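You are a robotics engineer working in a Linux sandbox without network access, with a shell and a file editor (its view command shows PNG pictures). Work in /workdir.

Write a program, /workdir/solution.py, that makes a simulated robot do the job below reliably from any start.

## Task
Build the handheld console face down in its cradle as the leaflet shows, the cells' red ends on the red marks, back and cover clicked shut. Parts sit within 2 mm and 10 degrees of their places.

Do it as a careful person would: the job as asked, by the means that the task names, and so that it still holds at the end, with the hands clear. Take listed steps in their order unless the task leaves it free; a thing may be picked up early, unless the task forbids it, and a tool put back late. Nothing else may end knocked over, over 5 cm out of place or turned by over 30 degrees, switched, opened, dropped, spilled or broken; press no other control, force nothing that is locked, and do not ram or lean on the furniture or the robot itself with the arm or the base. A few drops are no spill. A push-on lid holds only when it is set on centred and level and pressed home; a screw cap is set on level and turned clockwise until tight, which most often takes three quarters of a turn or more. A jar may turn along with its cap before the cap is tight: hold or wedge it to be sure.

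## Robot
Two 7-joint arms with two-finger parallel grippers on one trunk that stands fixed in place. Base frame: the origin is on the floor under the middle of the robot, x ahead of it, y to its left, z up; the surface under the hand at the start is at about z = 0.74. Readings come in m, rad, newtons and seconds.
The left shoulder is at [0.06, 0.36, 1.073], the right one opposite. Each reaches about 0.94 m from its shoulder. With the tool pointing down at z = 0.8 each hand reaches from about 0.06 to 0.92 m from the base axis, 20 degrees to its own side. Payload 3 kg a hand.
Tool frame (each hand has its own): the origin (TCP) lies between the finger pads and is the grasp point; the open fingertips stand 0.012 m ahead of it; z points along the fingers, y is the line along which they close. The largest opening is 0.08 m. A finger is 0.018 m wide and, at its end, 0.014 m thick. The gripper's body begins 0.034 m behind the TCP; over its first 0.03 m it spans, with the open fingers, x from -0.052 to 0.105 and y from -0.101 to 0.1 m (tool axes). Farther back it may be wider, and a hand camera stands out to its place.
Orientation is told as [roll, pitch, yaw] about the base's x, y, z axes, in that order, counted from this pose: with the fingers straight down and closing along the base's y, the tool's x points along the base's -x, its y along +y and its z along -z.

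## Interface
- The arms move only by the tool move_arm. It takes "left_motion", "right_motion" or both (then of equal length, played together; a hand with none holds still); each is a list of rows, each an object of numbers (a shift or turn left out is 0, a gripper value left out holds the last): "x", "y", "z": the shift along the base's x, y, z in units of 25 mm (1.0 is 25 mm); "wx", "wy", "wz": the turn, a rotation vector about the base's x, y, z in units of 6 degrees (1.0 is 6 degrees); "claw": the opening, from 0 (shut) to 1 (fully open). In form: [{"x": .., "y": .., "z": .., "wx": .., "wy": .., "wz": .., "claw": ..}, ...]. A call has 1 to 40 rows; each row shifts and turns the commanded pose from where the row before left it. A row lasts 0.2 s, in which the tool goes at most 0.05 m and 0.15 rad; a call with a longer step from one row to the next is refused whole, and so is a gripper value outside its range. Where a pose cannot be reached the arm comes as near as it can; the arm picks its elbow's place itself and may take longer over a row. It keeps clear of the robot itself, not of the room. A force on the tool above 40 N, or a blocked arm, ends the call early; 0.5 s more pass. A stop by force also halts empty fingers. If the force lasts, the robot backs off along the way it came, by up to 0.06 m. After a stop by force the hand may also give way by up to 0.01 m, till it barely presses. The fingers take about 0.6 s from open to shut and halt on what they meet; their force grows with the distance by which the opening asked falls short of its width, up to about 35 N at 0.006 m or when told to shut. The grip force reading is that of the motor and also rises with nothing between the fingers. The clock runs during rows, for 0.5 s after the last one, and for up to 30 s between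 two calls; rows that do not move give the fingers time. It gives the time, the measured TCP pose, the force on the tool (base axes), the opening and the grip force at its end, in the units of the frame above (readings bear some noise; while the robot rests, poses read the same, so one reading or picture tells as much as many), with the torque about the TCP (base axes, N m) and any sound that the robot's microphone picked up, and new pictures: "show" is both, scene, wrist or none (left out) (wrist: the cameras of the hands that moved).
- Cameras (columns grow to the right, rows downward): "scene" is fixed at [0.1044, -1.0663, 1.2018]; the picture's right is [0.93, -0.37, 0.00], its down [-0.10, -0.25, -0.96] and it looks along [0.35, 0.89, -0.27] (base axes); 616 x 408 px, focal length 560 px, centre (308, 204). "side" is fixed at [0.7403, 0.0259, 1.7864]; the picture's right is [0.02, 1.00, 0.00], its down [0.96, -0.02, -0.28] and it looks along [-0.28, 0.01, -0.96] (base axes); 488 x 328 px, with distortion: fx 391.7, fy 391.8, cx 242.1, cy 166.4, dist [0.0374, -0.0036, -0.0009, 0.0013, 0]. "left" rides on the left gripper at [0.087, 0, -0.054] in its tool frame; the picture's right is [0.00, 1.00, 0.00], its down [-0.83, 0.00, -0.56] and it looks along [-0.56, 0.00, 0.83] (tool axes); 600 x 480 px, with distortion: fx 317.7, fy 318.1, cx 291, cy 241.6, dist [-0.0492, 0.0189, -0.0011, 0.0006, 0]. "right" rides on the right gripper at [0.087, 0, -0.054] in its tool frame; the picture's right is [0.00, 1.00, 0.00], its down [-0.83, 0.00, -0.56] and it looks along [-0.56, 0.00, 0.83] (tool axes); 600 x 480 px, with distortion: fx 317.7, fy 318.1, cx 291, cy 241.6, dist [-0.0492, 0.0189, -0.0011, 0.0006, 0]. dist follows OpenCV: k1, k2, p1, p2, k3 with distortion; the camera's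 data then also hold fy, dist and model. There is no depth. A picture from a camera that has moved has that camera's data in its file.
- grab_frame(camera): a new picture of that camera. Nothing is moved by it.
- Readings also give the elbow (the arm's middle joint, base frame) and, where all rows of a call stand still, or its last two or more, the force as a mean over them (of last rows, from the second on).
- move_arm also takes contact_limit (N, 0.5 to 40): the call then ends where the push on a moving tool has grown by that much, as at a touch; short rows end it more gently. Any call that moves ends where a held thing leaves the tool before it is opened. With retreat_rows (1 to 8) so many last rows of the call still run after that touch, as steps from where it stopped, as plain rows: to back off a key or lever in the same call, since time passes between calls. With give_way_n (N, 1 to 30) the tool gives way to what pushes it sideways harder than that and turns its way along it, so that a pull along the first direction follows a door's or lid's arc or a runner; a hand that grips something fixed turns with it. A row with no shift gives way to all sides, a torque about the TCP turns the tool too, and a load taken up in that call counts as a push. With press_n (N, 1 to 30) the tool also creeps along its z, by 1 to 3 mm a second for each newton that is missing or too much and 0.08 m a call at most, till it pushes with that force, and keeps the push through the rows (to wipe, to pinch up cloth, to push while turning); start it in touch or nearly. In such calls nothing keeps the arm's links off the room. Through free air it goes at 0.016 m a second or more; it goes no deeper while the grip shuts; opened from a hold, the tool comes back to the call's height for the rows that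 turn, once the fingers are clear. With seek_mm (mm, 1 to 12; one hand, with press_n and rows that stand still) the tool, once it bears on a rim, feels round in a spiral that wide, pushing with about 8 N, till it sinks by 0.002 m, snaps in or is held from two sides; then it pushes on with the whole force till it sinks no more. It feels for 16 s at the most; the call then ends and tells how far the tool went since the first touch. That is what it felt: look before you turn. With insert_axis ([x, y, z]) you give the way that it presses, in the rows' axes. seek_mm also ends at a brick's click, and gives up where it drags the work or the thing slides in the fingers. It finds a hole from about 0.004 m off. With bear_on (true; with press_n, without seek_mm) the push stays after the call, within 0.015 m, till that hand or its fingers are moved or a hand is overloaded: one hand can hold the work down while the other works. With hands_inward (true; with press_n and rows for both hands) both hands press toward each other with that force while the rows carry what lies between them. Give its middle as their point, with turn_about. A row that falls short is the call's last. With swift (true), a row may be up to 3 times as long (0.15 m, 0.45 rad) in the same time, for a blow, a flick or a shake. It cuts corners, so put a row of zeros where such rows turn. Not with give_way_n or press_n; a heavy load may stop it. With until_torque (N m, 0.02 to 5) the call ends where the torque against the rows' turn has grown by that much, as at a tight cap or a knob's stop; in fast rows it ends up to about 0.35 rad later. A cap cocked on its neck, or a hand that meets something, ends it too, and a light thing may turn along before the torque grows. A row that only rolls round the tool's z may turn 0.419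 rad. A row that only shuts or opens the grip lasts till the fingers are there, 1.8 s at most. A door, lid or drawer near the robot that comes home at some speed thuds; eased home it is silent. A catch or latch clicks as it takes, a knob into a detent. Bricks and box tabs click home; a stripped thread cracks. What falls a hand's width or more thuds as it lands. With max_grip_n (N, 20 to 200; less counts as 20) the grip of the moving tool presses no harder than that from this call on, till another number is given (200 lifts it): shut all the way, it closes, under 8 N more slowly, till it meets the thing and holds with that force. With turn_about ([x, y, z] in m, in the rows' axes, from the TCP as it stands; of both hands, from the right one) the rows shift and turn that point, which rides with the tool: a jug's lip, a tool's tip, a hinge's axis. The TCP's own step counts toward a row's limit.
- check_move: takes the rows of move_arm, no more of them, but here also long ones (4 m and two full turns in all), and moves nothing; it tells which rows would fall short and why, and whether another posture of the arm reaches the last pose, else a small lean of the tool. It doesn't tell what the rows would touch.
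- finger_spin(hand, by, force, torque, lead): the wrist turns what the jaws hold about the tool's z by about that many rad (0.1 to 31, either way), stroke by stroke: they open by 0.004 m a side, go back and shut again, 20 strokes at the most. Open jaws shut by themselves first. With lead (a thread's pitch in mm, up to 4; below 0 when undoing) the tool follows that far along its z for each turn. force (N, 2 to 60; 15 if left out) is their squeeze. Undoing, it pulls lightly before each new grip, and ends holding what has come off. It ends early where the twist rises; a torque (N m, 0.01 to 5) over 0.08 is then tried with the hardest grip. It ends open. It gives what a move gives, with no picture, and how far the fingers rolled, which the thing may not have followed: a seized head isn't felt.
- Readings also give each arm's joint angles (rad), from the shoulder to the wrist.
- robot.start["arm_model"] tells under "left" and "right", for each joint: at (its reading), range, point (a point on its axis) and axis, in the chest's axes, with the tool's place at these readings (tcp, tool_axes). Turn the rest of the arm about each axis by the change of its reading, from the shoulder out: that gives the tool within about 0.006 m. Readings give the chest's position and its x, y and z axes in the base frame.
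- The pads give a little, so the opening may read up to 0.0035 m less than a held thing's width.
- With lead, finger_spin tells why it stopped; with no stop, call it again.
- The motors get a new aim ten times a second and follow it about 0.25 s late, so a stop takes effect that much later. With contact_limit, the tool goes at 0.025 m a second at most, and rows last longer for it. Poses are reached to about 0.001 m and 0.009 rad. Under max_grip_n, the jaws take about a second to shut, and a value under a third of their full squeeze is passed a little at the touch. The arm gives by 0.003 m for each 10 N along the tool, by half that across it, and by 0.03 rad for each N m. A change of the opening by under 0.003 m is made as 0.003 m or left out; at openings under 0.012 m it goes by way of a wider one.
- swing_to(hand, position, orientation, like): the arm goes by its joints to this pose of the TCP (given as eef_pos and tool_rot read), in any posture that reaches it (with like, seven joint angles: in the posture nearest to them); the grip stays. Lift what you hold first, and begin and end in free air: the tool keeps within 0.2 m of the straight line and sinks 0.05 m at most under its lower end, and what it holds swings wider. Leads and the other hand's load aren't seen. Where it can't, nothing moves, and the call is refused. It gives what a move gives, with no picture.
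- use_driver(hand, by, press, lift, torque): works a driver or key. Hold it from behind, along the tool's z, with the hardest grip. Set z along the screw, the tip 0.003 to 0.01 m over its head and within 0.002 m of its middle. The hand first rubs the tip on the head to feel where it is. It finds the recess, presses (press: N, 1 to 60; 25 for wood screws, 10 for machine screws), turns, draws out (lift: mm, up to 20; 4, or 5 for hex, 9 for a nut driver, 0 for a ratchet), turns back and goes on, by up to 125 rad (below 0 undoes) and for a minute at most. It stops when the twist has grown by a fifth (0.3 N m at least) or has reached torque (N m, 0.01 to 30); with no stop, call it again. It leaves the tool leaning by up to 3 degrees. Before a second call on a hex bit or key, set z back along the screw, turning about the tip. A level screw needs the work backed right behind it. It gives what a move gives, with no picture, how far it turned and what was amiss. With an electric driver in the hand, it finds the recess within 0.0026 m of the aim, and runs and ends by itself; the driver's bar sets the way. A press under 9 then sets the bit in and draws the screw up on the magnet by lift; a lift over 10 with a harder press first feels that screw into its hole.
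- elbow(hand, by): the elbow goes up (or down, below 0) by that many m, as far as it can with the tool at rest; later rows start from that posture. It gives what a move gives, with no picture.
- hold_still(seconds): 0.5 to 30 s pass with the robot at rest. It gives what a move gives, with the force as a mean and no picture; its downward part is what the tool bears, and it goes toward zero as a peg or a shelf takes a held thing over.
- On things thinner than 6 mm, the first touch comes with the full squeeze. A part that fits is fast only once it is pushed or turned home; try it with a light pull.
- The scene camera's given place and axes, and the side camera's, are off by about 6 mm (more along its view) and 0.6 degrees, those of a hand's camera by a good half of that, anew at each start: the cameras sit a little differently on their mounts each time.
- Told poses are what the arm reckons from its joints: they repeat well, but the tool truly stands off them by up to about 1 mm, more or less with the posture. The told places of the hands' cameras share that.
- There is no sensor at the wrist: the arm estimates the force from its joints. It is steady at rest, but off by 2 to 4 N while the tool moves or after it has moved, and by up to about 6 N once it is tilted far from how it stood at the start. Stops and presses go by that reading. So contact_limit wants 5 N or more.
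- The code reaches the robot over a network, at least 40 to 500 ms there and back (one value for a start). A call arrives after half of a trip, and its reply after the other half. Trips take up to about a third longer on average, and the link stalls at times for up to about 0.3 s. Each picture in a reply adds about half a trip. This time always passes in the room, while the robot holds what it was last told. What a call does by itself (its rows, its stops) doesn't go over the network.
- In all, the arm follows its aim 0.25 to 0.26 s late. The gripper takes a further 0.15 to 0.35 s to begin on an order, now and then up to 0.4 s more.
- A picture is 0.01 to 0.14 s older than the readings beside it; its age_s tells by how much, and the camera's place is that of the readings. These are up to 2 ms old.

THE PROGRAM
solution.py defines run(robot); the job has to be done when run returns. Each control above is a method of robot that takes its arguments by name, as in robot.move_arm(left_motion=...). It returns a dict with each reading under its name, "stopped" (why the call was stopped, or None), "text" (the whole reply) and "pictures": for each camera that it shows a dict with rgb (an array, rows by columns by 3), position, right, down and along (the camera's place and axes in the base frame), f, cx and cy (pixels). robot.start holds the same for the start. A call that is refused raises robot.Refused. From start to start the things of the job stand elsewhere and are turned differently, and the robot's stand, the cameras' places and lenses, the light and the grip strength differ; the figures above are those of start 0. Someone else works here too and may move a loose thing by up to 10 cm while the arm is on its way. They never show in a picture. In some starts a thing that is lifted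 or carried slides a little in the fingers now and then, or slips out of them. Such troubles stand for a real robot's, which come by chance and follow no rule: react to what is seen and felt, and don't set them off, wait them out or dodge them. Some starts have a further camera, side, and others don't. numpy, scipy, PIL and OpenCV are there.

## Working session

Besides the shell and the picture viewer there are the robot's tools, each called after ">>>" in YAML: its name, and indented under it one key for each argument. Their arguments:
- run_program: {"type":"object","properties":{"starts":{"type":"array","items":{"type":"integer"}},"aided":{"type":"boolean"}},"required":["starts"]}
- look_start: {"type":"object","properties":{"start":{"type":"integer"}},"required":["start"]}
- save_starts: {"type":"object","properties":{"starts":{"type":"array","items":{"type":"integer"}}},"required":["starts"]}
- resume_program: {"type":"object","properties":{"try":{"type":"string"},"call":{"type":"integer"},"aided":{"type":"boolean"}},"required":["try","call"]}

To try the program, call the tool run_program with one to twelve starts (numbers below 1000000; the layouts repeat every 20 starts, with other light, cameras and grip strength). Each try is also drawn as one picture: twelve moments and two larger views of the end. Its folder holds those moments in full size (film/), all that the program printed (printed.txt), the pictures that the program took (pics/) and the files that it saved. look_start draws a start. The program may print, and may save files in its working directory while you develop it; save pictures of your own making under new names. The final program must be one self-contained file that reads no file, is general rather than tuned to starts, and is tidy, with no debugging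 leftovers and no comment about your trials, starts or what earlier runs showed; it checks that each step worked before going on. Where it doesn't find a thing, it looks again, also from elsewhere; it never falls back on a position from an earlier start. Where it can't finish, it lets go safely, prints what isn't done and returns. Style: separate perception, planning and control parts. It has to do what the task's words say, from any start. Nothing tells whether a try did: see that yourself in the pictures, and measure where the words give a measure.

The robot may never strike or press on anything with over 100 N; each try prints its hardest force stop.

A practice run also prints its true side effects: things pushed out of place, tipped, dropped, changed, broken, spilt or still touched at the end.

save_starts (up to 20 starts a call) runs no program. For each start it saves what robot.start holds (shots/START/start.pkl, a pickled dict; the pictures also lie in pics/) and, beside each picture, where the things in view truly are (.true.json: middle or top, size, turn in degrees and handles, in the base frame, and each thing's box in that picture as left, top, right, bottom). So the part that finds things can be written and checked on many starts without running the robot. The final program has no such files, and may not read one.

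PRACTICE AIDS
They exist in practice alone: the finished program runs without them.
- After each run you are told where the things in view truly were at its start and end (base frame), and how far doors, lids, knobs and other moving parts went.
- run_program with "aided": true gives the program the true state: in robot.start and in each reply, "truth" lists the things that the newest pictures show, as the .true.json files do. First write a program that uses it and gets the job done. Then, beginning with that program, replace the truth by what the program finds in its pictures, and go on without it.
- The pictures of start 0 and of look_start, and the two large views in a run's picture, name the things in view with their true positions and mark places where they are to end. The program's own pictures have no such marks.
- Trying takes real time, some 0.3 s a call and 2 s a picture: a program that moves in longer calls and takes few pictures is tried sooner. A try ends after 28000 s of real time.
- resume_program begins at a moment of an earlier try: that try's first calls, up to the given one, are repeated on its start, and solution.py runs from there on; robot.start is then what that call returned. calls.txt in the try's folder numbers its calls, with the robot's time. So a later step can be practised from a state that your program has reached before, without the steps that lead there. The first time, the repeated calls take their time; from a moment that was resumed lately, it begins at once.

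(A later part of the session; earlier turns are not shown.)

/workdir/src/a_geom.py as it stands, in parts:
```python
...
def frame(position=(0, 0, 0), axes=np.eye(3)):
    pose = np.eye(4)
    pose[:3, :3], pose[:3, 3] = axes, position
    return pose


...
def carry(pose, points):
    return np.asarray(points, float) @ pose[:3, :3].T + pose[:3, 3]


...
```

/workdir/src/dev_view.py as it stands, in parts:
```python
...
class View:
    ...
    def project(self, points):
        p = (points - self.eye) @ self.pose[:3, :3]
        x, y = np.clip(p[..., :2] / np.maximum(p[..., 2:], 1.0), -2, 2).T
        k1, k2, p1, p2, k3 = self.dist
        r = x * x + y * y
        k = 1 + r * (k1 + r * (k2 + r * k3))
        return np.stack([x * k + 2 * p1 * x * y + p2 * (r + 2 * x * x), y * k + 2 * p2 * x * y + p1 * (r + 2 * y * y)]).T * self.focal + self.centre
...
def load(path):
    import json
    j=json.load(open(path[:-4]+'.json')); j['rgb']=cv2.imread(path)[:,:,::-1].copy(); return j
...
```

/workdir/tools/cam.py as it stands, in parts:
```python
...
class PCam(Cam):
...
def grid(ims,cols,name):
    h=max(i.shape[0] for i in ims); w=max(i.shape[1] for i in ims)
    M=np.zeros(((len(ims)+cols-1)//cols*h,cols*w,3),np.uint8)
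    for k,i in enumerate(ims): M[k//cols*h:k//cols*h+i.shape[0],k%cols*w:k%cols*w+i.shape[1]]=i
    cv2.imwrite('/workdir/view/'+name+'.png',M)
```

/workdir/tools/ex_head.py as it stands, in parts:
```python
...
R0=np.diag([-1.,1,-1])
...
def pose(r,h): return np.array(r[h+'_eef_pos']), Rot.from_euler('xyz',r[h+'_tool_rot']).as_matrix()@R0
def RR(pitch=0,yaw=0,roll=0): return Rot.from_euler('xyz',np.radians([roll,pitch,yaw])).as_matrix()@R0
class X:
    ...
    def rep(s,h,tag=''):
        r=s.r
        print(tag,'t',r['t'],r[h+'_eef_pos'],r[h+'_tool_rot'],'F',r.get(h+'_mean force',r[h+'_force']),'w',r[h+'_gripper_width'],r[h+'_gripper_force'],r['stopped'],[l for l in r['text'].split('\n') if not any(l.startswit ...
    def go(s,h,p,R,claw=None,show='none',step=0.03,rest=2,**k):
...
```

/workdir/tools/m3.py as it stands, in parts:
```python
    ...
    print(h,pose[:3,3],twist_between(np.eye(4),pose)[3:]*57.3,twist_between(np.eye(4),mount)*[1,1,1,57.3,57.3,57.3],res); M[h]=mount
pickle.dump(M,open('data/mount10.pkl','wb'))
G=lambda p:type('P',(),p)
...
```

View /workdir/view/a.png

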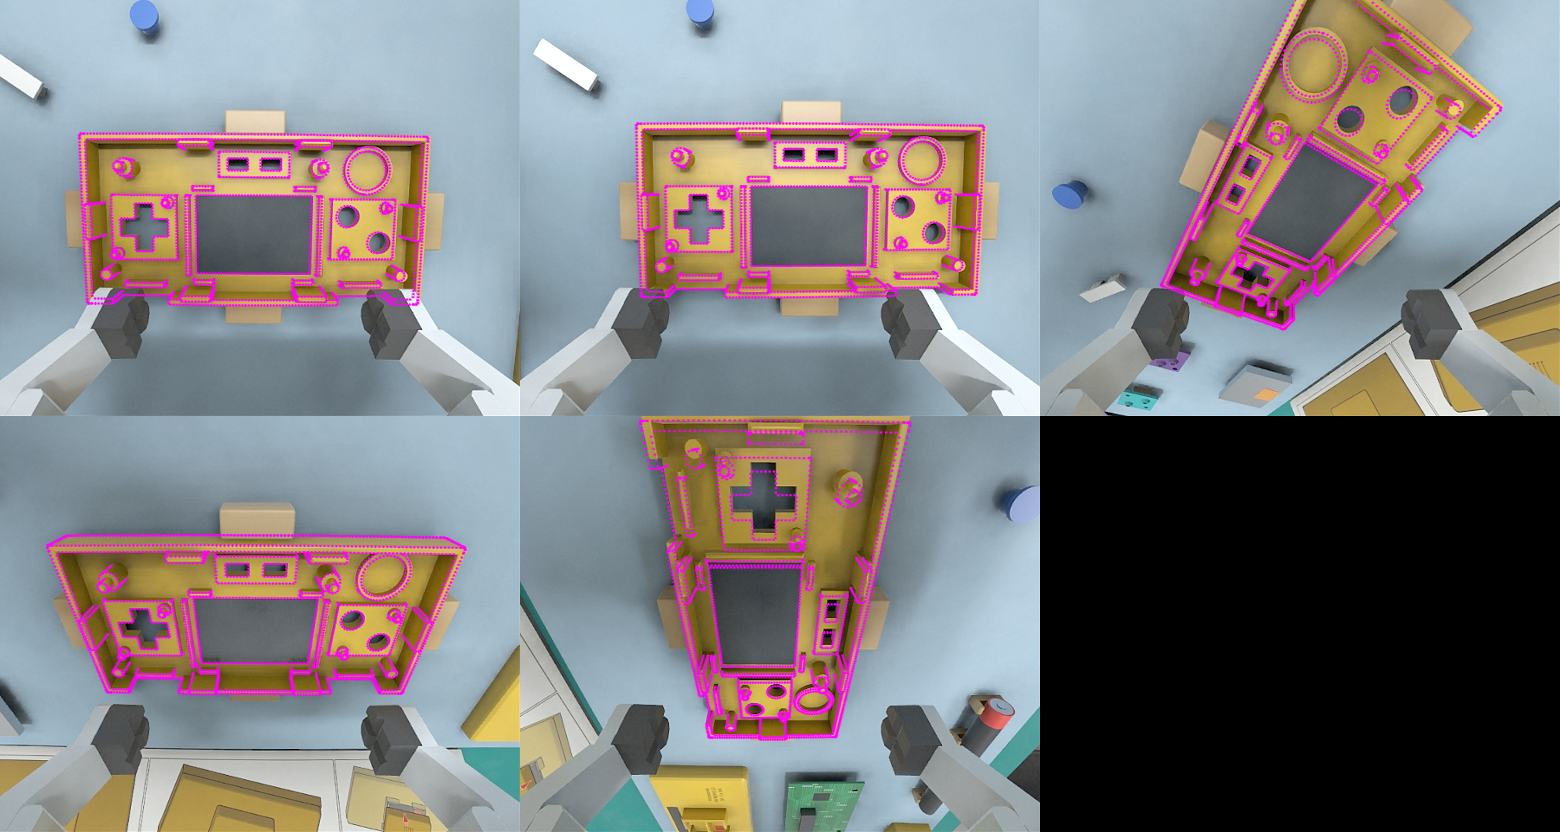

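```bash
cd /workdir; cat tools/ex_head.py > solution.py; cat >> solution.py <<'E'
def run(robot):
    x=X(robot); log=[]
    print(robot.check_move(right_motion=[{'x':10,'z':-8},{'x':6},{'x':-6,'wz':-30}]))
    x.go('left',[0.5,0.3,0.95],R0)
    x.go('left',[0.5,0.15,0.95],RR(0,-90))
    x.go('left',[0.5,-0.02,0.93],RR(-50,-90))
    for yaw,claw in((90,0.5),(0,1),(0,0.5),(-90,0.5),(-90,0.1),(-90,0.)):
        x.go('right',[0.5,-0.10,0.865],RR(0,yaw),claw=claw,rest=5,show='wrist'); rp=x.r['pictures']['right']
        p=robot.grab_frame(camera='left'); log.append(('hand',yaw,claw,p['pictures']['left'],rp,pose(x.r,'right'),x.r['right_gripper_width']))
    x.go('left',[0.5,0.12,0.98],RR(-50,-90))
    for yaw in(-90,0):
        x.go('right',[0.5,-0.15,0.82],RR(0,yaw),claw=1,rest=5,show='wrist'); rp=x.r['pictures']['right']
        p=robot.grab_frame(camera='left'); log.append(('hand',yaw,1,p['pictures']['left'],rp,pose(x.r,'right'),x.r['right_gripper_width']))
    pickle.dump(log,open('log.pkl','wb'))
    x.go('right',[0.47,-0.15,0.8],R0,claw=0.2)
    def raw(rows,tag,**k):
        x.r=robot.move_arm(right_motion=rows,**k); x.rep('right',tag)
    raw([{}]*2,'still'); raw([{}]*2,'still')
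    for d in (0.2,0.2,0.2,0.2,-0.2,-0.2,-0.2,-0.2,0.5,-0.5,1,-1):
        raw([{'x':d/25},{},{}],f'x{d}')
    for d in (0.2,0.2,0.2,-0.2,-0.2,0.5,-0.5):
        raw([{'y':d/25},{},{}],f'y{d}')
    for d in (0.3,0.3,0.3,-0.3,-0.3):
        raw([{'wz':d/6},{},{}],f'wz{d}')
    for i in range(5): raw([{'z':-1/25}]*3+[{},{}],'z-3')
    raw([{'z':-2/25}]*15,'touch',contact_limit=5)
    raw([{}]*3,'still'); raw([{}]*3,'still')
    raw([{'z':1/25},{},{}],'up1');raw([{'z':1/25},{},{}],'up1');raw([{'z':1/25},{},{}],'up1')
    raw([{'z':-0.5/25}]*15,'touch',contact_limit=5)
    raw([{}]*3,'still')
    raw([{'z':-1/25},{},{}],'dn1');raw([{'z':-1/25},{},{}],'dn1');raw([{'z':-1/25},{},{}],'dn1');raw([{}]*3,'still')
    raw([{'z':1}]*2,'up')
E
```

```text
(no output)
```

>>> run_program:
  starts: [10]
  aided: true

```text
start 10: the program ran to its end; ended at 96 s after 66 calls; force stops 5, the hardest at 52 N; side effects: none; picture: runs/005_start10/film.png
truly, at the start (base frame, m): cross key middle [0.475, -0.257, 0.759], turned -127.0 degrees; round key middle [0.417, 0.038, 0.759], turned 170.0 degrees; round key middle [0.49, 0.038, 0.759], turned -70.0 degrees; start key strip middle [0.516, -0.028, 0.759], turned -124.0 degrees; shoulder key middle [0.558, -0.297, 0.745], turned -3.0 degrees; shoulder key middle [0.394, -0.064, 0.744], turned 89.0 degrees; rubber pad middle [0.572, -0.089, 0.764], turned -90.0 degrees; rubber pad middle [0.572, -0.189, 0.764], turned -90.0 degrees; screen module middle [0.657, -0.099, 0.764], turned -90.0 degrees; loudspeaker middle [0.707, -0.279, 0.744], turned -9.0 degrees; circuit board middle [0.542, 0.321, 0.767], turned -90.0 degrees; back shell middle [0.647, 0.321, 0.765], turned -90.0 degrees; penlight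 cell middle [0.446, 0.266, 0.766], turned -90.0 degrees; penlight cell middle [0.446, 0.176, 0.766], turned -90.0 degrees; cell cover middle [0.438, 0.394, 0.763], turned 83.0 degrees; front shell middle [0.587, 0.091, 0.77], turned -90.0 degrees
truly, at the end (base frame, m): cross key middle [0.475, -0.257, 0.759], turned -127.0 degrees; round key middle [0.417, 0.038, 0.759], turned 170.0 degrees; round key middle [0.49, 0.038, 0.759], turned -70.0 degrees; start key strip middle [0.516, -0.028, 0.759], turned -124.0 degrees; shoulder key middle [0.558, -0.297, 0.745], turned -3.0 degrees; shoulder key middle [0.394, -0.064, 0.744], turned 89.0 degrees; rubber pad middle [0.572, -0.089, 0.764], turned -90.0 degrees; rubber pad middle [0.572, -0.189, 0.764], turned -90.0 degrees; screen module middle [0.657, -0.099, 0.764], turned -90.0 degrees; loudspeaker middle [0.707, -0.279, 0.744], turned -9.0 degrees; circuit board middle [0.542, 0.321, 0.767], turned -90.0 degrees; back shell middle [0.647, 0.321, 0.765], turned -90.0 degrees; penlight cell middle [0.446, 0.266, 0.766], turned -90.0 degrees; penlight cell middle [0.446, 0.176, 0.766], turned -90.0 degrees; cell cover middle [0.438, 0.394, 0.763], turned 83.0 degrees; front shell middle [0.587, 0.091, 0.77], turned -90.0 degrees
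4 0.1 None ['stops so far: 5, the hardest at 52 N']
touch t 80.1 [0.4706, -0.1492, 0.7662] [0.0, -0.002, 0.007] F [0.7, 1.3, 1.1] w 0.0164 0.1 stopped in row 12 (right hand): the force on the tool changed by as much as was asked; the commanded pose now lies on the row's line, as far along as the tool got ['stops so far: 5, the hardest at 52 N', "stopped in row 12 (right hand): the force on the tool changed by as much as was asked; the commanded pose now lies on the row's line, as far along as the tool got"]
still t 81.4 [0.4705, -0.1492, 0.7662] [0.002, -0.003, 0.007] F [0.71, 1.31, 1.15] w 0.0164 0.1 None ['stops so far: 5, the hardest at 52 N']
still t 82.6 [0.4705, -0.1492, 0.7663] [0.002, -0.003, 0.007] F [0.66, 1.27, 1.06] w 0.0164 0.1 None ['stops so far: 5, the hardest at 52 N']
up1 t 83.9 [0.4696, -0.15, 0.7673] [0.002, -0.002, 0.007] F [0.58, 1.52, 0.56] w 0.0164 0.0 None ['stops so far: 5, the hardest at 52 N']
up1 t 85.2 [0.4696, -0.1502, 0.7685] [0.002, -0.003, 0.007] F [0.78, 1.21, 0.33] w 0.0164 0.1 None ['stops so far: 5, the hardest at 52 N']
up1 t 86.5 [0.4696, -0.1501, 0.7693] [0.002, -0.003, 0.007] F [0.93, 1.03, 0.01] w 0.0164 0.1 None ['stops so far: 5, the hardest at 52 N']
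touch t 88.9 [0.47, -0.1501, 0.7665] [0.002, -0.003, 0.007] F [1.1, 0.9, 1.0] w 0.0164 0.0 stopped in row 9 (right hand): the force on the tool changed by as much as was asked; the commanded pose now lies on the row's line, as far along as the tool got ['stops so far: 5, the hardest at 52 N', "stopped in row 9 (right hand): the force on the tool changed by as much as was asked; the commanded pose now lies on the row's line, as far along as the tool got"]
still t 90.1 [0.47, -0.1501, 0.7665] [0.002, -0.003, 0.007] F [0.97, 0.91, 0.86] w 0.0164 0.1 None ['stops so far: 5, the hardest at 52 N']
dn1 t 91.4 [0.47, -0.1501, 0.7665] [0.0, -0.002, 0.007] F [0.27, 0.66, 3.5] w 0.0164 0.3 None ['stops so far: 5, the hardest at 52 N']
dn1 t 92.6 [0.47, -0.1501, 0.7665] [0.0, -0.002, 0.007] F [-0.48, 0.09, 6.24] w 0.0164 0.3 None ['stops so far: 5, the hardest at 52 N']
dn1 t 93.9 [0.47, -0.1501, 0.7665] [0.0, -0.002, 0.007] F [-1.25, -0.39, 8.89] w 0.0164 0.6 None ['stops so far: 5, the hardest at 52 N']
still t 95.1 [0.47, -0.1501, 0.7665] [0.0, -0.002, 0.007] F [-1.3, -0.39, 8.79] w 0.0164 0.2 None ['stops so far: 5, the hardest at 52 N']
up t 96.2 [0.4699, -0.1494, 0.8132] [0.002, -0.003, 0.007] F [0.8, -0.3, 1.0] w 0.0164 0.1 None ['stops so far: 5, the hardest at 52 N']
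```

```bash
cd /workdir; cp runs/005_start10/log.pkl data/hand10.pkl; sed "s/\['stops so far[^]]*\]//" runs/005_start10/printed.txt | cut -c1-700 | head -53 | sed 's/ w 0.0164 0.. None//'; python3 - <<'E'
import sys,pickle; sys.path.insert(0,'tools')
from cam import *
log=pickle.load(open('data/hand10.pkl','rb'))
ims=[np.clip(255*(PCam(e[3]).img[::-1,::-1]/230.)**0.7,0,255).astype(np.uint8) for e in log]
grid([cv2.resize(i[:400],None,fx=0.65,fy=0.65) for i in ims],4,'b')
E
```

```text
{'stopped': None, 'text': 'right hand would fall short: row 2, 3 (row 2: the arm is stretched; short by 0.061 m and 0.0 rad; another posture of the arm reaches the last pose)', 'right hand would fall short': 'row 2, 3 (row 2: the arm is stretched; short by 0.061 m and 0.0 rad; another posture of the arm reaches the last pose)', 'truth': [{'name': 'cross key', 'centre': [0.475, -0.257, 0.759], 'size': [0.028, 0.028, 0.01], 'yaw': -127.0, 'tilt': 0, 'foot_top_z': [0.754, 0.764]}, {'name': 'round key', 'centre': [0.417, 0.038, 0.759], 'size': [0.013, 0.013, 0.01], 'yaw': 170.0, 'tilt': 0, 'foot_top_z': [0.754, 0.764]}, {'name': 'round key', 'centre': [0.49, 0.038, 0.759], 'size': [0.013, 0.013,
[0.5  0.3  0.95] t 2.6 [0.4997, 0.3006, 0.95] [0.0, 0.0, 0.002] F [-0.42, 0.18, -0.3] w 0.08 0.2 None []
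[0.5  0.15 0.95] t 6.4 [0.4999, 0.1495, 0.95] [-0.004, 0.002, -1.572] F [1.05, 1.38, 0.28] w 0.08 0.0 None []
[ 0.5  -0.02  0.93] t 9.1 [0.5004, -0.02, 0.9307] [0.005, -0.878, -1.569] F [-1.96, -2.15, 0.83] w 0.08 0.0 None []
[ 0.5   -0.1    0.865] t 13.5 [0.5009, -0.1008, 0.8652] [-0.002, -0.003, 1.574] F [0.54, 0.06, 1.01] w 0.04 0.0 None []
[ 0.5   -0.1    0.865] t 16.9 [0.4881, -0.1019, 0.8625] [0.014, -0.068, 0.448] F [-4.2, -1.2, 3.7] w 0.08 0.1 stopped in row 13 (right hand): the force on the tool passed its limit at 47 N (the readings are from after the stop) (hand on the other arm); the commanded pose is now the measured one 
[ 0.5   -0.1    0.865] t 18.7 [0.4841, -0.0977, 0.8636] [0.01, -0.059, 0.211] F [-5.0, 0.2, 2.5] w 0.04 0.2 stopped in row 5 (left hand): the force on the tool passed its limit at 48 N (the readings are from after the stop) (hand on the other arm); the commanded pose is now the measured one 
[ 0.5   -0.1    0.865] t 20.6 [0.4756, -0.0916, 0.8633] [0.032, -0.096, -0.098] F [-0.1, 0.4, 1.0] w 0.04 0.1 stopped in row 5 (left hand): the force on the tool passed its limit at 52 N (the readings are from after the stop) (hand on the other arm); the commanded pose is now the measured one 
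[ 0.5   -0.1    0.865] t 22.5 [0.4679, -0.0825, 0.8632] [0.047, -0.104, -0.365] F [-3.6, 0.8, 0.9] w 0.008 0.0 stopped in row 5 (left hand): the force on the tool passed its limit at 45 N (the readings are from after the stop) (hand on the other arm); the commanded pose is now the measured one 
[ 0.5   -0.1    0.865] t 24.4 [0.4638, -0.0767, 0.8629] [0.078, -0.117, -0.66] F [-3.0, -0.4, 1.7] w 0.0 0.1 stopped in row 5 (right hand): the force on the tool passed its limit at 48 N (the readings are from after the stop) (hand on the other arm); the commanded pose is now the measured one 
[0.5  0.12 0.98] t 26.8 [0.4993, 0.1192, 0.9799] [0.007, -0.873, -1.578] F [-0.52, -1.94, 0.23] w 0.064 0.1 None 
[ 0.5  -0.15  0.82] t 30.0 [0.5002, -0.1496, 0.8201] [-0.005, 0.002, -1.571] F [-0.23, -0.37, 2.14] w 0.08 0.0 None 
[ 0.5  -0.15  0.82] t 34.8 [0.5005, -0.1501, 0.8202] [0.0, -0.002, 0.0] F [0.21, -0.34, 1.27] w 0.08 0.0 None 
[ 0.47 -0.15  0.8 ] t 36.6 [0.4698, -0.1495, 0.8002] [0.002, -0.003, -0.002] F [0.33, 0.32, 2.06] 
still t 37.6 [0.4698, -0.1495, 0.8002] [0.002, -0.002, -0.002] F [0.43, 0.36, 2.13] 
still t 38.7 [0.4698, -0.1495, 0.8002] [0.002, -0.002, -0.002] F [0.42, 0.35, 2.14] 
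x0.2 t 39.9 [0.4698, -0.1495, 0.8002] [0.002, -0.002, -0.002] F [0.4, 0.34, 2.14] 
x0.2 t 41.2 [0.4698, -0.1495, 0.8002] [0.002, -0.002, -0.002] F [0.41, 0.33, 2.15] 
x0.2 t 42.4 [0.4698, -0.1495, 0.8002] [0.002, -0.002, -0.002] F [0.42, 0.36, 2.14] 
x0.2 t 43.7 [0.4706, -0.1501, 0.8001] [0.002, -0.002, -0.002] F [-0.12, 0.34, 1.56] 
x-0.2 t 44.9 [0.4706, -0.1501, 0.8001] [0.002, -0.002, -0.002] F [-0.25, 0.35, 1.46] 
x-0.2 t 46.2 [0.4698, -0.1495, 0.8] [0.002, -0.003, -0.002] F [0.01, 0.07, 1.54] 
x-0.2 t 47.4 [0.4698, -0.1495, 0.8] [0.002, -0.002, -0.002] F [0.05, 0.04, 1.54] 
x-0.2 t 48.7 [0.4698, -0.1495, 0.8] [0.002, -0.002, -0.002] F [0.06, 0.04, 1.52] 
x0.5 t 50.0 [0.4698, -0.1495, 0.8] [0.002, -0.003, -0.002] F [0.08, 0.04, 1.54] 
x-0.5 t 51.2 [0.4698, -0.1495, 0.8] [0.002, -0.002, -0.002] F [0.06, 0.05, 1.55] 
x1 t 52.5 [0.4706, -0.1503, 0.8002] [0.002, -0.002, -0.002] F [-0.39, 0.4, 1.69] 
x-1 t 53.7 [0.4697, -0.1493, 0.8] [0.002, -0.003, -0.002] F [-0.61, 0.1, 1.87] 
y0.2 t 55.0 [0.4697, -0.1494, 0.8] [0.002, -0.002, -0.002] F [-0.57, 0.04, 1.88] 
y0.2 t 56.2 [0.4697, -0.1494, 0.8] [0.002, -0.002, -0.002] F [-0.56, 0.05, 1.9] 
y0.2 t 57.5 [0.4697, -0.1494, 0.8] [0.002, -0.002, -0.002] F [-0.57, 0.05, 1.92] 
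y-0.2 t 58.7 [0.4697, -0.1494, 0.8] [0.002, -0.002, -0.002] F [-0.58, 0.05, 1.91] 
y-0.2 t 60.0 [0.4697, -0.1494, 0.8] [0.002, -0.002, -0.002] F [-0.57, 0.06, 1.89] 
y0.5 t 61.2 [0.4697, -0.1494, 0.8] [0.002, -0.002, -0.002] F [-0.56, 0.05, 1.88] 
y-0.5 t 62.5 [0.4697, -0.1493, 0.8] [0.002, -0.002, -0.002] F [-0.57, 0.05, 1.87] 
wz0.3 t 63.8 [0.4697, -0.1493, 0.8] [0.002, -0.003, 0.007] F [-0.46, 0.26, 1.84] 
wz0.3 t 65.0 [0.4697, -0.1493, 0.8] [0.002, -0.003, 0.007] F [-0.45, 0.25, 1.83] 
wz0.3 t 66.3 [0.4697, -0.1493, 0.8] [0.002, -0.003, 0.016] F [-0.68, -0.18, 1.8] 
wz-0.3 t 67.5 [0.4697, -0.1493, 0.8] [0.002, -0.003, 0.016] F [-0.67, -0.18, 1.79] 
wz-0.3 t 68.8 [0.4697, -0.1493, 0.8] [0.002, -0.003, 0.007] F [-0.3, -0.57, 1.88] 
z-3 t 70.4 [0.4699, -0.1495, 0.7969] [0.002, -0.003, 0.007] F [-0.92, -1.02, 2.8] 
z-3 t 72.1 [0.4698, -0.1494, 0.794] [0.002, -0.002, 0.007] F [-0.93, -0.17, 2.6] 
z-3 t 73.7 [0.47, -0.1497, 0.7909] [0.002, -0.002, 0.007] F [-0.02, 0.38, 2.57] 
z-3 t 75.4 [0.47, -0.1495, 0.7878] [0.002, -0.003, 0.007] F [-0.26, -0.01, 2.46] 
z-3 t 77.0 [0.47, -0.1496, 0.7847] [0.002, -0.002, 0.007] F [0.28, 0.52, 2.38] 
touch t 80.1 [0.4706, -0.1492, 0.7662] [0.0, -0.002, 0.007] F [0.7, 1.3, 1.1] w 0.0164 0.1 stopped in row 12 (right hand): the force on the tool changed by as much as was asked; the commanded pose now lies on the row's line, as far along as the tool got 
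still t 81.4 [0.4705, -0.1492, 0.7662] [0.002, -0.003, 0.007] F [0.71, 1.31, 1.15] 
still t 82.6 [0.4705, -0.1492, 0.7663] [0.002, -0.003, 0.007] F [0.66, 1.27, 1.06] 
up1 t 83.9 [0.4696, -0.15, 0.7673] [0.002, -0.002, 0.007] F [0.58, 1.52, 0.56] 
up1 t 85.2 [0.4696, -0.1502, 0.7685] [0.002, -0.003, 0.007] F [0.78, 1.21, 0.33] 
up1 t 86.5 [0.4696, -0.1501, 0.7693] [0.002, -0.003, 0.007] F [0.93, 1.03, 0.01] 
touch t 88.9 [0.47, -0.1501, 0.7665] [0.002, -0.003, 0.007] F [1.1, 0.9, 1.0] w 0.0164 0.0 stopped in row 9 (right hand): the force on the tool changed by as much as was asked; the commanded pose now lies on the row's line, as far along as the tool got 
still t 90.1 [0.47, -0.1501, 0.7665] [0.002, -0.003, 0.007] F [0.97, 0.91, 0.86] 
```

View /workdir/view/b.png

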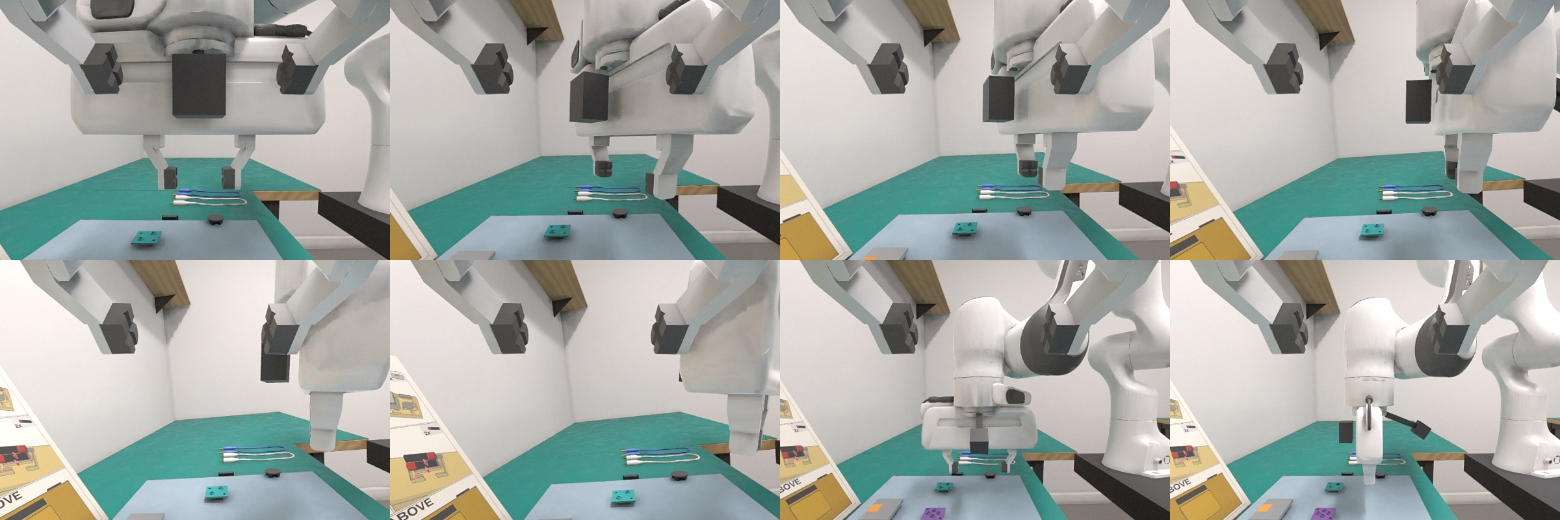

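```bash
cd /workdir; cat tools/ex_head.py > solution.py; cat >> solution.py <<'E'
def run(robot):
    st={h:pose(robot.start,h) for h in('left','right')}; out=[]
    def mv(h,pts,R=R0,tag=None,rest=1,**k):
        rows=[]; p0,Rc=st[h]
        for p,n in pts:
            d=np.array(p)/1000-p0; w=Rot.from_matrix(R@Rc.T).as_rotvec()
            n=max(n,int(max(np.linalg.norm(d)/0.04,np.linalg.norm(w)/0.12))+1)
            rows+=[{a:float(b) for a,b in zip(('x','y','z','wx','wy','wz'),np.r_[d/n/0.025,np.degrees(w)/n/6])}]*n
            p0,Rc=np.array(p)/1000,R
        st[h]=(p0,Rc)
        r=getattr(robot,'move_arm')(**{h+'_motion':rows+[{}]*rest},**k)
        p,Rm=pose(r,h); e=(p-p0)*1000; w=Rot.from_matrix(Rm@Rc.T).as_rotvec()*1000
        if tag: print(tag,e.round(1),w.round(0),r[h+'_joint angles'],r[h+'_elbow'])
        return e
    A=np.array
    for h,P in(('right',A([470,-150,800.])),('left',A([740,100,800.]))):
        mv(h,[(P+[0,0,60],1)],tag='arrive')
        for i in range(4): mv(h,[(P+[0,0,20],2),(P,4)],tag='A')
        for dx in(0.2,0.4,0.6,0.8,1.0,1.2): mv(h,[(P+[dx,0,20],2),(P+[dx,0,0],4)],tag=f'Bx{dx}')
        for dx in(0.2,0.4,0.6,0.8,1.0,1.2): mv(h,[(P+[0,dx,20],2),(P+[0,dx,0],4)],tag=f'By{dx}')
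        for dx in(0,0.3,0.6,0.9): mv(h,[(P+[5,dx+5,5],1),(P+[0,dx,0],1)],tag=f'Cy{dx}')
        for i in range(8): mv(h,[(P+[0,0,-0.5*i],1)],tag='dn')
        for i in range(8): mv(h,[(P+[0,0.3*i,-3.5],1)],tag='y')
        mv(h,[(P+[0,0,150],1)])
        if h=='right': mv(h,[([470,-400,950],1)])
E
```

```text
(no output)
```

>>> run_program:
  starts: [10]
  aided: true

```text
start 10: the program ran to its end; ended at 119 s after 77 calls; force stops 0; side effects: none; picture: runs/006_start10/film.png
truly, at the start (base frame, m): cross key middle [0.475, -0.257, 0.759], turned -127.0 degrees; round key middle [0.417, 0.038, 0.759], turned 170.0 degrees; round key middle [0.49, 0.038, 0.759], turned -70.0 degrees; start key strip middle [0.516, -0.028, 0.759], turned -124.0 degrees; shoulder key middle [0.558, -0.297, 0.745], turned -3.0 degrees; shoulder key middle [0.394, -0.064, 0.744], turned 89.0 degrees; rubber pad middle [0.572, -0.089, 0.764], turned -90.0 degrees; rubber pad middle [0.572, -0.189, 0.764], turned -90.0 degrees; screen module middle [0.657, -0.099, 0.764], turned -90.0 degrees; loudspeaker middle [0.707, -0.279, 0.744], turned -9.0 degrees; circuit board middle [0.542, 0.321, 0.767], turned -90.0 degrees; back shell middle [0.647, 0.321, 0.765], turned -90.0 degrees; penlight cell middle [0.446, 0.266, 0.766], turned -90.0 degrees; penlight cell middle [0.446, 0.176, 0.766], turned -90.0 degrees; cell cover middle [0.438, 0.394, 0.763], turned 83.0 degrees; front shell middle [0.587, 0.091, 0.77], turned -90.0 degrees
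truly, at the end (base frame, m): cross key middle [0.475, -0.257, 0.759], turned -127.0 degrees; round key middle [0.417, 0.038, 0.759], turned 170.0 degrees; round key middle [0.49, 0.038, 0.759], turned -70.0 degrees; start key strip middle [0.516, -0.028, 0.759], turned -124.0 degrees; shoulder key middle [0.558, -0.297, 0.745], turned -3.0 degrees; shoulder key middle [0.394, -0.064, 0.744], turned 89.0 degrees; rubber pad middle [0.572, -0.089, 0.764], turned -90.0 degrees; rubber pad middle [0.572, -0.189, 0.764], turned -90.0 degrees; screen module middle [0.657, -0.099, 0.764], turned -90.0 degrees; loudspeaker middle [0.707, -0.279, 0.744], turned -9.0 degrees; circuit board middle [0.542, 0.321, 0.767], turned -90.0 degrees; back shell middle [0.647, 0.321, 0.765], turned -90.0 degrees; penlight cell middle [0.446, 0.266, 0.766], turned -90.0 degrees; penlight cell middle [0.446, 0.176, 0.766], turned -90.0 degrees; cell cover middle [0.438, 0.394, 0.763], turned 83.0 degrees; handheld leaflet middle [0.832, 0.056, 0.873], turned -91.0 degrees
[0. 0. 0.] [0.307, 0.906, 0.073, 1.4, -0.079, 0.838, 0.405] [0.3439, 0.2641, 1.203]
By0.8 [0.3 0.9 0.2] [0. 0. 0.] [0.307, 0.906, 0.073, 1.401, -0.079, 0.836, 0.405] [0.3439, 0.2641, 1.203]
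By1.0 [0.4 0.9 0. ] [ 0. -2.  0.] [0.307, 0.906, 0.072, 1.401, -0.077, 0.836, 0.403] [0.3439, 0.2641, 1.203]
By1.2 [0.5 0.6 0.1] [ 0. -2.  0.] [0.307, 0.906, 0.072, 1.401, -0.077, 0.836, 0.403] [0.3439, 0.2641, 1.203]
Cy0 [0.2 1.1 0.2] [0. 0. 0.] [0.309, 0.906, 0.072, 1.4, -0.077, 0.838, 0.405] [0.3437, 0.2629, 1.203]
Cy0.3 [ 0.1  0.4 -0.3] [0. 0. 0.] [0.309, 0.908, 0.072, 1.4, -0.077, 0.836, 0.405] [0.3437, 0.2629, 1.203]
Cy0.6 [ 0.6  0.6 -0.1] [0. 0. 0.] [0.309, 0.908, 0.072, 1.398, -0.075, 0.838, 0.403] [0.344, 0.263, 1.202]
Cy0.9 [0.2 1.2 0.4] [0. 0. 0.] [0.307, 0.906, 0.072, 1.401, -0.075, 0.836, 0.403] [0.3442, 0.264, 1.2031]
dn [0.2 0.6 0.5] [0. 0. 0.] [0.309, 0.908, 0.072, 1.398, -0.075, 0.838, 0.405] [0.3441, 0.263, 1.2031]
dn [ 0.4  0.7 -0.1] [0. 0. 0.] [0.309, 0.909, 0.072, 1.398, -0.075, 0.838, 0.403] [0.3439, 0.2628, 1.202]
dn [0.5 0.7 0.5] [0. 0. 0.] [0.309, 0.909, 0.072, 1.398, -0.075, 0.838, 0.403] [0.3439, 0.2628, 1.202]
dn [ 0.4  0.7 -0.3] [0. 0. 0.] [0.309, 0.911, 0.072, 1.396, -0.075, 0.836, 0.403] [0.3439, 0.2628, 1.202]
dn [0.5 0.7 0.3] [0. 0. 0.] [0.309, 0.911, 0.072, 1.396, -0.075, 0.836, 0.403] [0.3439, 0.2628, 1.202]
dn [0.4 0.9 0. ] [ 0. -2.  0.] [0.309, 0.913, 0.072, 1.396, -0.077, 0.834, 0.405] [0.344, 0.2631, 1.201]
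dn [0.4 0.9 0.5] [ 0. -2.  0.] [0.309, 0.913, 0.072, 1.396, -0.077, 0.834, 0.405] [0.344, 0.2631, 1.201]
dn [0.4 0.6 0.4] [ 0. -3.  0.] [0.309, 0.913, 0.072, 1.398, -0.077, 0.829, 0.405] [0.344, 0.2631, 1.201]
y [0.4 0.6 0.3] [ 0. -3.  0.] [0.309, 0.913, 0.072, 1.398, -0.077, 0.829, 0.405] [0.344, 0.2631, 1.201]
y [0.4 0.3 0.3] [ 0. -3.  0.] [0.309, 0.913, 0.07, 1.398, -0.077, 0.829, 0.405] [0.344, 0.2631, 1.201]
y [0.4 0.  0.3] [ 0. -3.  0.] [0.309, 0.913, 0.072, 1.398, -0.077, 0.829, 0.405] [0.344, 0.2631, 1.201]
y [ 0.4 -0.3  0.3] [ 0. -3.  0.] [0.309, 0.913, 0.072, 1.398, -0.077, 0.829, 0.405] [0.344, 0.2631, 1.201]
y [0.1 1.  0.2] [ 0. -2.  0.] [0.307, 0.911, 0.072, 1.401, -0.077, 0.831, 0.403] [0.344, 0.2639, 1.202]
y [0.2 0.6 0.3] [ 0. -2.  0.] [0.307, 0.911, 0.072, 1.401, -0.075, 0.831, 0.403] [0.344, 0.2639, 1.202]
y [0.2 0.3 0.3] [ 0. -2.  0.] [0.307, 0.911, 0.072, 1.401, -0.075, 0.831, 0.403] [0.344, 0.2639, 1.202]
y [0.2 0.  0.3] [ 0. -2.  0.] [0.307, 0.911, 0.072, 1.401, -0.075, 0.831, 0.403] [0.344, 0.2639, 1.202]
```

```bash
cd /workdir; cat runs/006_start10/printed.txt | head -40
```

```text
arrive [ 0.5 -0.2 -0.4] [0. 0. 0.] [0.236, 0.15, 0.227, 2.532, -0.077, 0.464, 0.527] [0.179, -0.3121, 1.3732]
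A [ 0.4 -0.6 -0.3] [0. 0. 0.] [0.272, 0.325, 0.168, 2.512, -0.173, 0.316, 0.597] [0.2268, -0.299, 1.3469]
A [ 0.  -0.3  0.2] [0. 0. 0.] [0.274, 0.323, 0.169, 2.512, -0.173, 0.316, 0.597] [0.2268, -0.299, 1.3469]
A [ 0.4 -0.4 -0.3] [0. 0. 0.] [0.274, 0.325, 0.168, 2.512, -0.173, 0.316, 0.597] [0.2268, -0.299, 1.3469]
A [ 0.  -0.3  0.1] [0. 0. 0.] [0.276, 0.323, 0.168, 2.512, -0.171, 0.316, 0.597] [0.2268, -0.299, 1.3469]
Bx0.2 [ 0.3 -0.5 -0.3] [0. 0. 0.] [0.276, 0.325, 0.166, 2.51, -0.171, 0.316, 0.595] [0.2268, -0.299, 1.3469]
Bx0.4 [ 0.1 -0.5  0.1] [0. 0. 0.] [0.276, 0.323, 0.166, 2.512, -0.169, 0.316, 0.595] [0.2268, -0.299, 1.3469]
Bx0.6 [ 0.1 -0.5 -0.5] [0. 0. 0.] [0.276, 0.325, 0.166, 2.51, -0.171, 0.314, 0.595] [0.2281, -0.2979, 1.346]
Bx0.8 [ 0.6 -0.2  0.3] [0. 0. 0.] [0.278, 0.325, 0.166, 2.508, -0.169, 0.318, 0.595] [0.227, -0.298, 1.3469]
Bx1.0 [ 0.2 -0.6  0.1] [0. 0. 0.] [0.278, 0.325, 0.164, 2.51, -0.169, 0.316, 0.593] [0.227, -0.298, 1.3469]
Bx1.2 [ 0.2 -0.6  0.1] [0. 0. 0.] [0.278, 0.325, 0.164, 2.508, -0.168, 0.316, 0.593] [0.227, -0.298, 1.3469]
By0.2 [ 0.5 -0.6  0.4] [0. 0. 0.] [0.279, 0.323, 0.164, 2.512, -0.168, 0.316, 0.593] [0.227, -0.298, 1.3469]
By0.4 [ 0.5 -0.9  0.2] [0. 0. 0.] [0.279, 0.323, 0.164, 2.512, -0.168, 0.316, 0.593] [0.227, -0.298, 1.3469]
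By0.6 [ 0.1 -0.3  0.1] [0. 0. 0.] [0.281, 0.323, 0.162, 2.512, -0.168, 0.316, 0.595] [0.227, -0.298, 1.3469]
By0.8 [ 0.3 -0.3  0.4] [0. 0. 0.] [0.281, 0.323, 0.162, 2.51, -0.166, 0.318, 0.593] [0.227, -0.298, 1.3469]
By1.0 [ 0.2 -0.7  0. ] [0. 0. 0.] [0.283, 0.323, 0.162, 2.512, -0.166, 0.316, 0.593] [0.227, -0.298, 1.3469]
By1.2 [ 0.1 -0.5 -0.2] [0. 0. 0.] [0.283, 0.325, 0.162, 2.51, -0.166, 0.316, 0.595] [0.227, -0.298, 1.3469]
Cy0 [ 0.3 -0.4 -0.2] [0. 0. 0.] [0.283, 0.323, 0.161, 2.512, -0.166, 0.314, 0.592] [0.227, -0.298, 1.3469]
Cy0.3 [ 0.2 -0.7  0.2] [0. 0. 0.] [0.283, 0.323, 0.161, 2.512, -0.164, 0.314, 0.592] [0.227, -0.298, 1.3469]
Cy0.6 [ 0.4 -0.5 -0.1] [0. 0. 0.] [0.283, 0.323, 0.161, 2.51, -0.166, 0.314, 0.593] [0.227, -0.298, 1.3469]
Cy0.9 [ 0.8 -0.3  0.1] [0. 0. 0.] [0.284, 0.325, 0.161, 2.51, -0.164, 0.316, 0.593] [0.227, -0.298, 1.3469]
dn [ 0.2 -0.4  0.2] [0. 0. 0.] [0.283, 0.323, 0.161, 2.512, -0.164, 0.316, 0.592] [0.227, -0.298, 1.3469]
dn [ 0.2  0.  -0.2] [0. 0. 0.] [0.284, 0.325, 0.159, 2.512, -0.166, 0.312, 0.593] [0.227, -0.298, 1.3461]
dn [ 0.2 -0.1  0.3] [0. 0. 0.] [0.284, 0.325, 0.159, 2.512, -0.166, 0.312, 0.593] [0.227, -0.298, 1.3461]
dn [ 0.3 -0.2 -0.3] [0. 0. 0.] [0.284, 0.328, 0.159, 2.51, -0.168, 0.311, 0.593] [0.2279, -0.297, 1.3459]
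dn [ 0.3 -0.2  0.2] [0. 0. 0.] [0.284, 0.328, 0.159, 2.51, -0.168, 0.311, 0.593] [0.2279, -0.297, 1.3459]
dn [ 0.2 -0.4 -0.4] [0. 0. 0.] [0.286, 0.332, 0.157, 2.51, -0.169, 0.309, 0.595] [0.229, -0.2969, 1.345]
dn [ 0.3 -0.4  0.1] [0. 0. 0.] [0.286, 0.332, 0.157, 2.51, -0.168, 0.309, 0.595] [0.229, -0.2969, 1.345]
dn [ 0.2 -0.2 -0.4] [0. 0. 0.] [0.286, 0.333, 0.155, 2.51, -0.169, 0.305, 0.597] [0.23, -0.297, 1.3451]
y [ 0.3 -0.2 -0.2] [0. 0. 0.] [0.286, 0.333, 0.155, 2.51, -0.169, 0.305, 0.597] [0.23, -0.297, 1.3451]
y [ 0.2 -0.5 -0.3] [0. 0. 0.] [0.286, 0.333, 0.155, 2.51, -0.169, 0.305, 0.597] [0.23, -0.297, 1.3451]
y [ 0.2 -0.8 -0.3] [0. 0. 0.] [0.286, 0.333, 0.155, 2.51, -0.169, 0.305, 0.597] [0.23, -0.297, 1.3451]
y [ 0.7 -0.4 -0.4] [0. 0. 0.] [0.288, 0.335, 0.155, 2.506, -0.169, 0.307, 0.597] [0.23, -0.296, 1.3451]
y [ 0.7 -0.7 -0.3] [0. 0. 0.] [0.288, 0.335, 0.155, 2.506, -0.169, 0.307, 0.597] [0.23, -0.296, 1.3451]
y [ 0.  -0.3 -0.1] [0. 0. 0.] [0.29, 0.335, 0.155, 2.508, -0.169, 0.307, 0.599] [0.23, -0.296, 1.3451]
y [ 0.  -0.6 -0.2] [0. 0. 0.] [0.29, 0.335, 0.155, 2.508, -0.169, 0.307, 0.599] [0.23, -0.296, 1.3451]
y [ 0.  -0.9 -0.2] [0. 0. 0.] [0.29, 0.335, 0.155, 2.508, -0.169, 0.307, 0.599] [0.23, -0.296, 1.3451]
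arrive [-0.3  0.6  0.2] [0. 0. 0.] [0.295, 0.801, 0.089, 1.422, -0.08, 0.922, 0.407] [0.3301, 0.2701, 1.234]
A [ 0.   0.4 -0.1] [ 0. -2.  0.] [0.302, 0.908, 0.08, 1.4, -0.087, 0.834, 0.41] [0.3439, 0.2652, 1.2031]
A [0.2 0.5 0. ] [ 0. -2.  0.] [0.302, 0.908, 0.08, 1.4, -0.087, 0.834, 0.41] [0.3439, 0.2652, 1.2031]
```

```bash
cd /workdir; python3 - <<'E'
import sys,pickle; sys.path.insert(0,'src')
from dev_view import *
log=pickle.load(open('data/hand10.pkl','rb')); M=pickle.load(open('data/mount10.pkl','rb'))
def ortho(e,plane,rng,k,off=0):
    v=View(e[3],M['left']); T=frame(e[5][0]*1000,e[5][1])
    a=np.arange(rng[0],rng[1],1/k); b=np.arange(rng[2],rng[3],1/k); A,B=np.meshgrid(a,b)
    P=np.stack([A,0*A+off,B] if plane=='xz' else [0*A+off,A,B],-1).reshape(-1,3)
    uv=v.project(carry(T,P)).reshape(A.shape+(2,)).astype(np.float32)
    im=cv2.remap(v.rgb[:,:,::-1].copy(),uv,None,cv2.INTER_CUBIC); im=np.clip(255*(im/230.)**0.7,0,255).astype(np.uint8)
    st=10 if k>5 else 20
    for x in range(int(np.ceil(rng[0]/st))*st,rng[1],st):
        cv2.line(im,(int((x-rng[0])*k),0),(int((x-rng[0])*k),im.shape[0]),(0,0,255),1); cv2.putText(im,str(x),(int((x-rng[0])*k)+2,12),0,0.4,(255,0,0))
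    for x in range(int(np.ceil(rng[2]/st))*st,rng[3],st):
        cv2.line(im,(0,int((x-rng[2])*k)),(im.shape[1],int((x-rng[2])*k)),(0,0,255),1); cv2.putText(im,str(x),(2,int((x-rng[2])*k)-2),0,0.4,(255,0,0))
    return im
a=ortho(log[0],'yz',(-50,50,-45,18),8); b=ortho(log[7],'xz',(-70,120,-150,18),3)
c=cv2.resize(log[1][3]['rgb'][::-1,::-1,::-1][190:300,290:390].copy(),None,fx=4.5,fy=4.5,interpolation=cv2.INTER_CUBIC)
d=cv2.resize(log[6][3]['rgb'][::-1,::-1,::-1][50:160,100:200].copy(),None,fx=4.5,fy=4.5,interpolation=cv2.INTER_CUBIC)
g=lambda im:np.clip(255*(im/200.)**0.6,0,255).astype(np.uint8)
W=np.zeros((1010,1400,3),np.uint8)
for im,(x,y) in((a,(0,0)),(b,(810,0)),(g(c),(0,510)),(g(d),(460,510))): W[y:y+im.shape[0],x:x+im.shape[1]]=im
cv2.imwrite('view/a.png',W)
E
```

```text
(no output)
```

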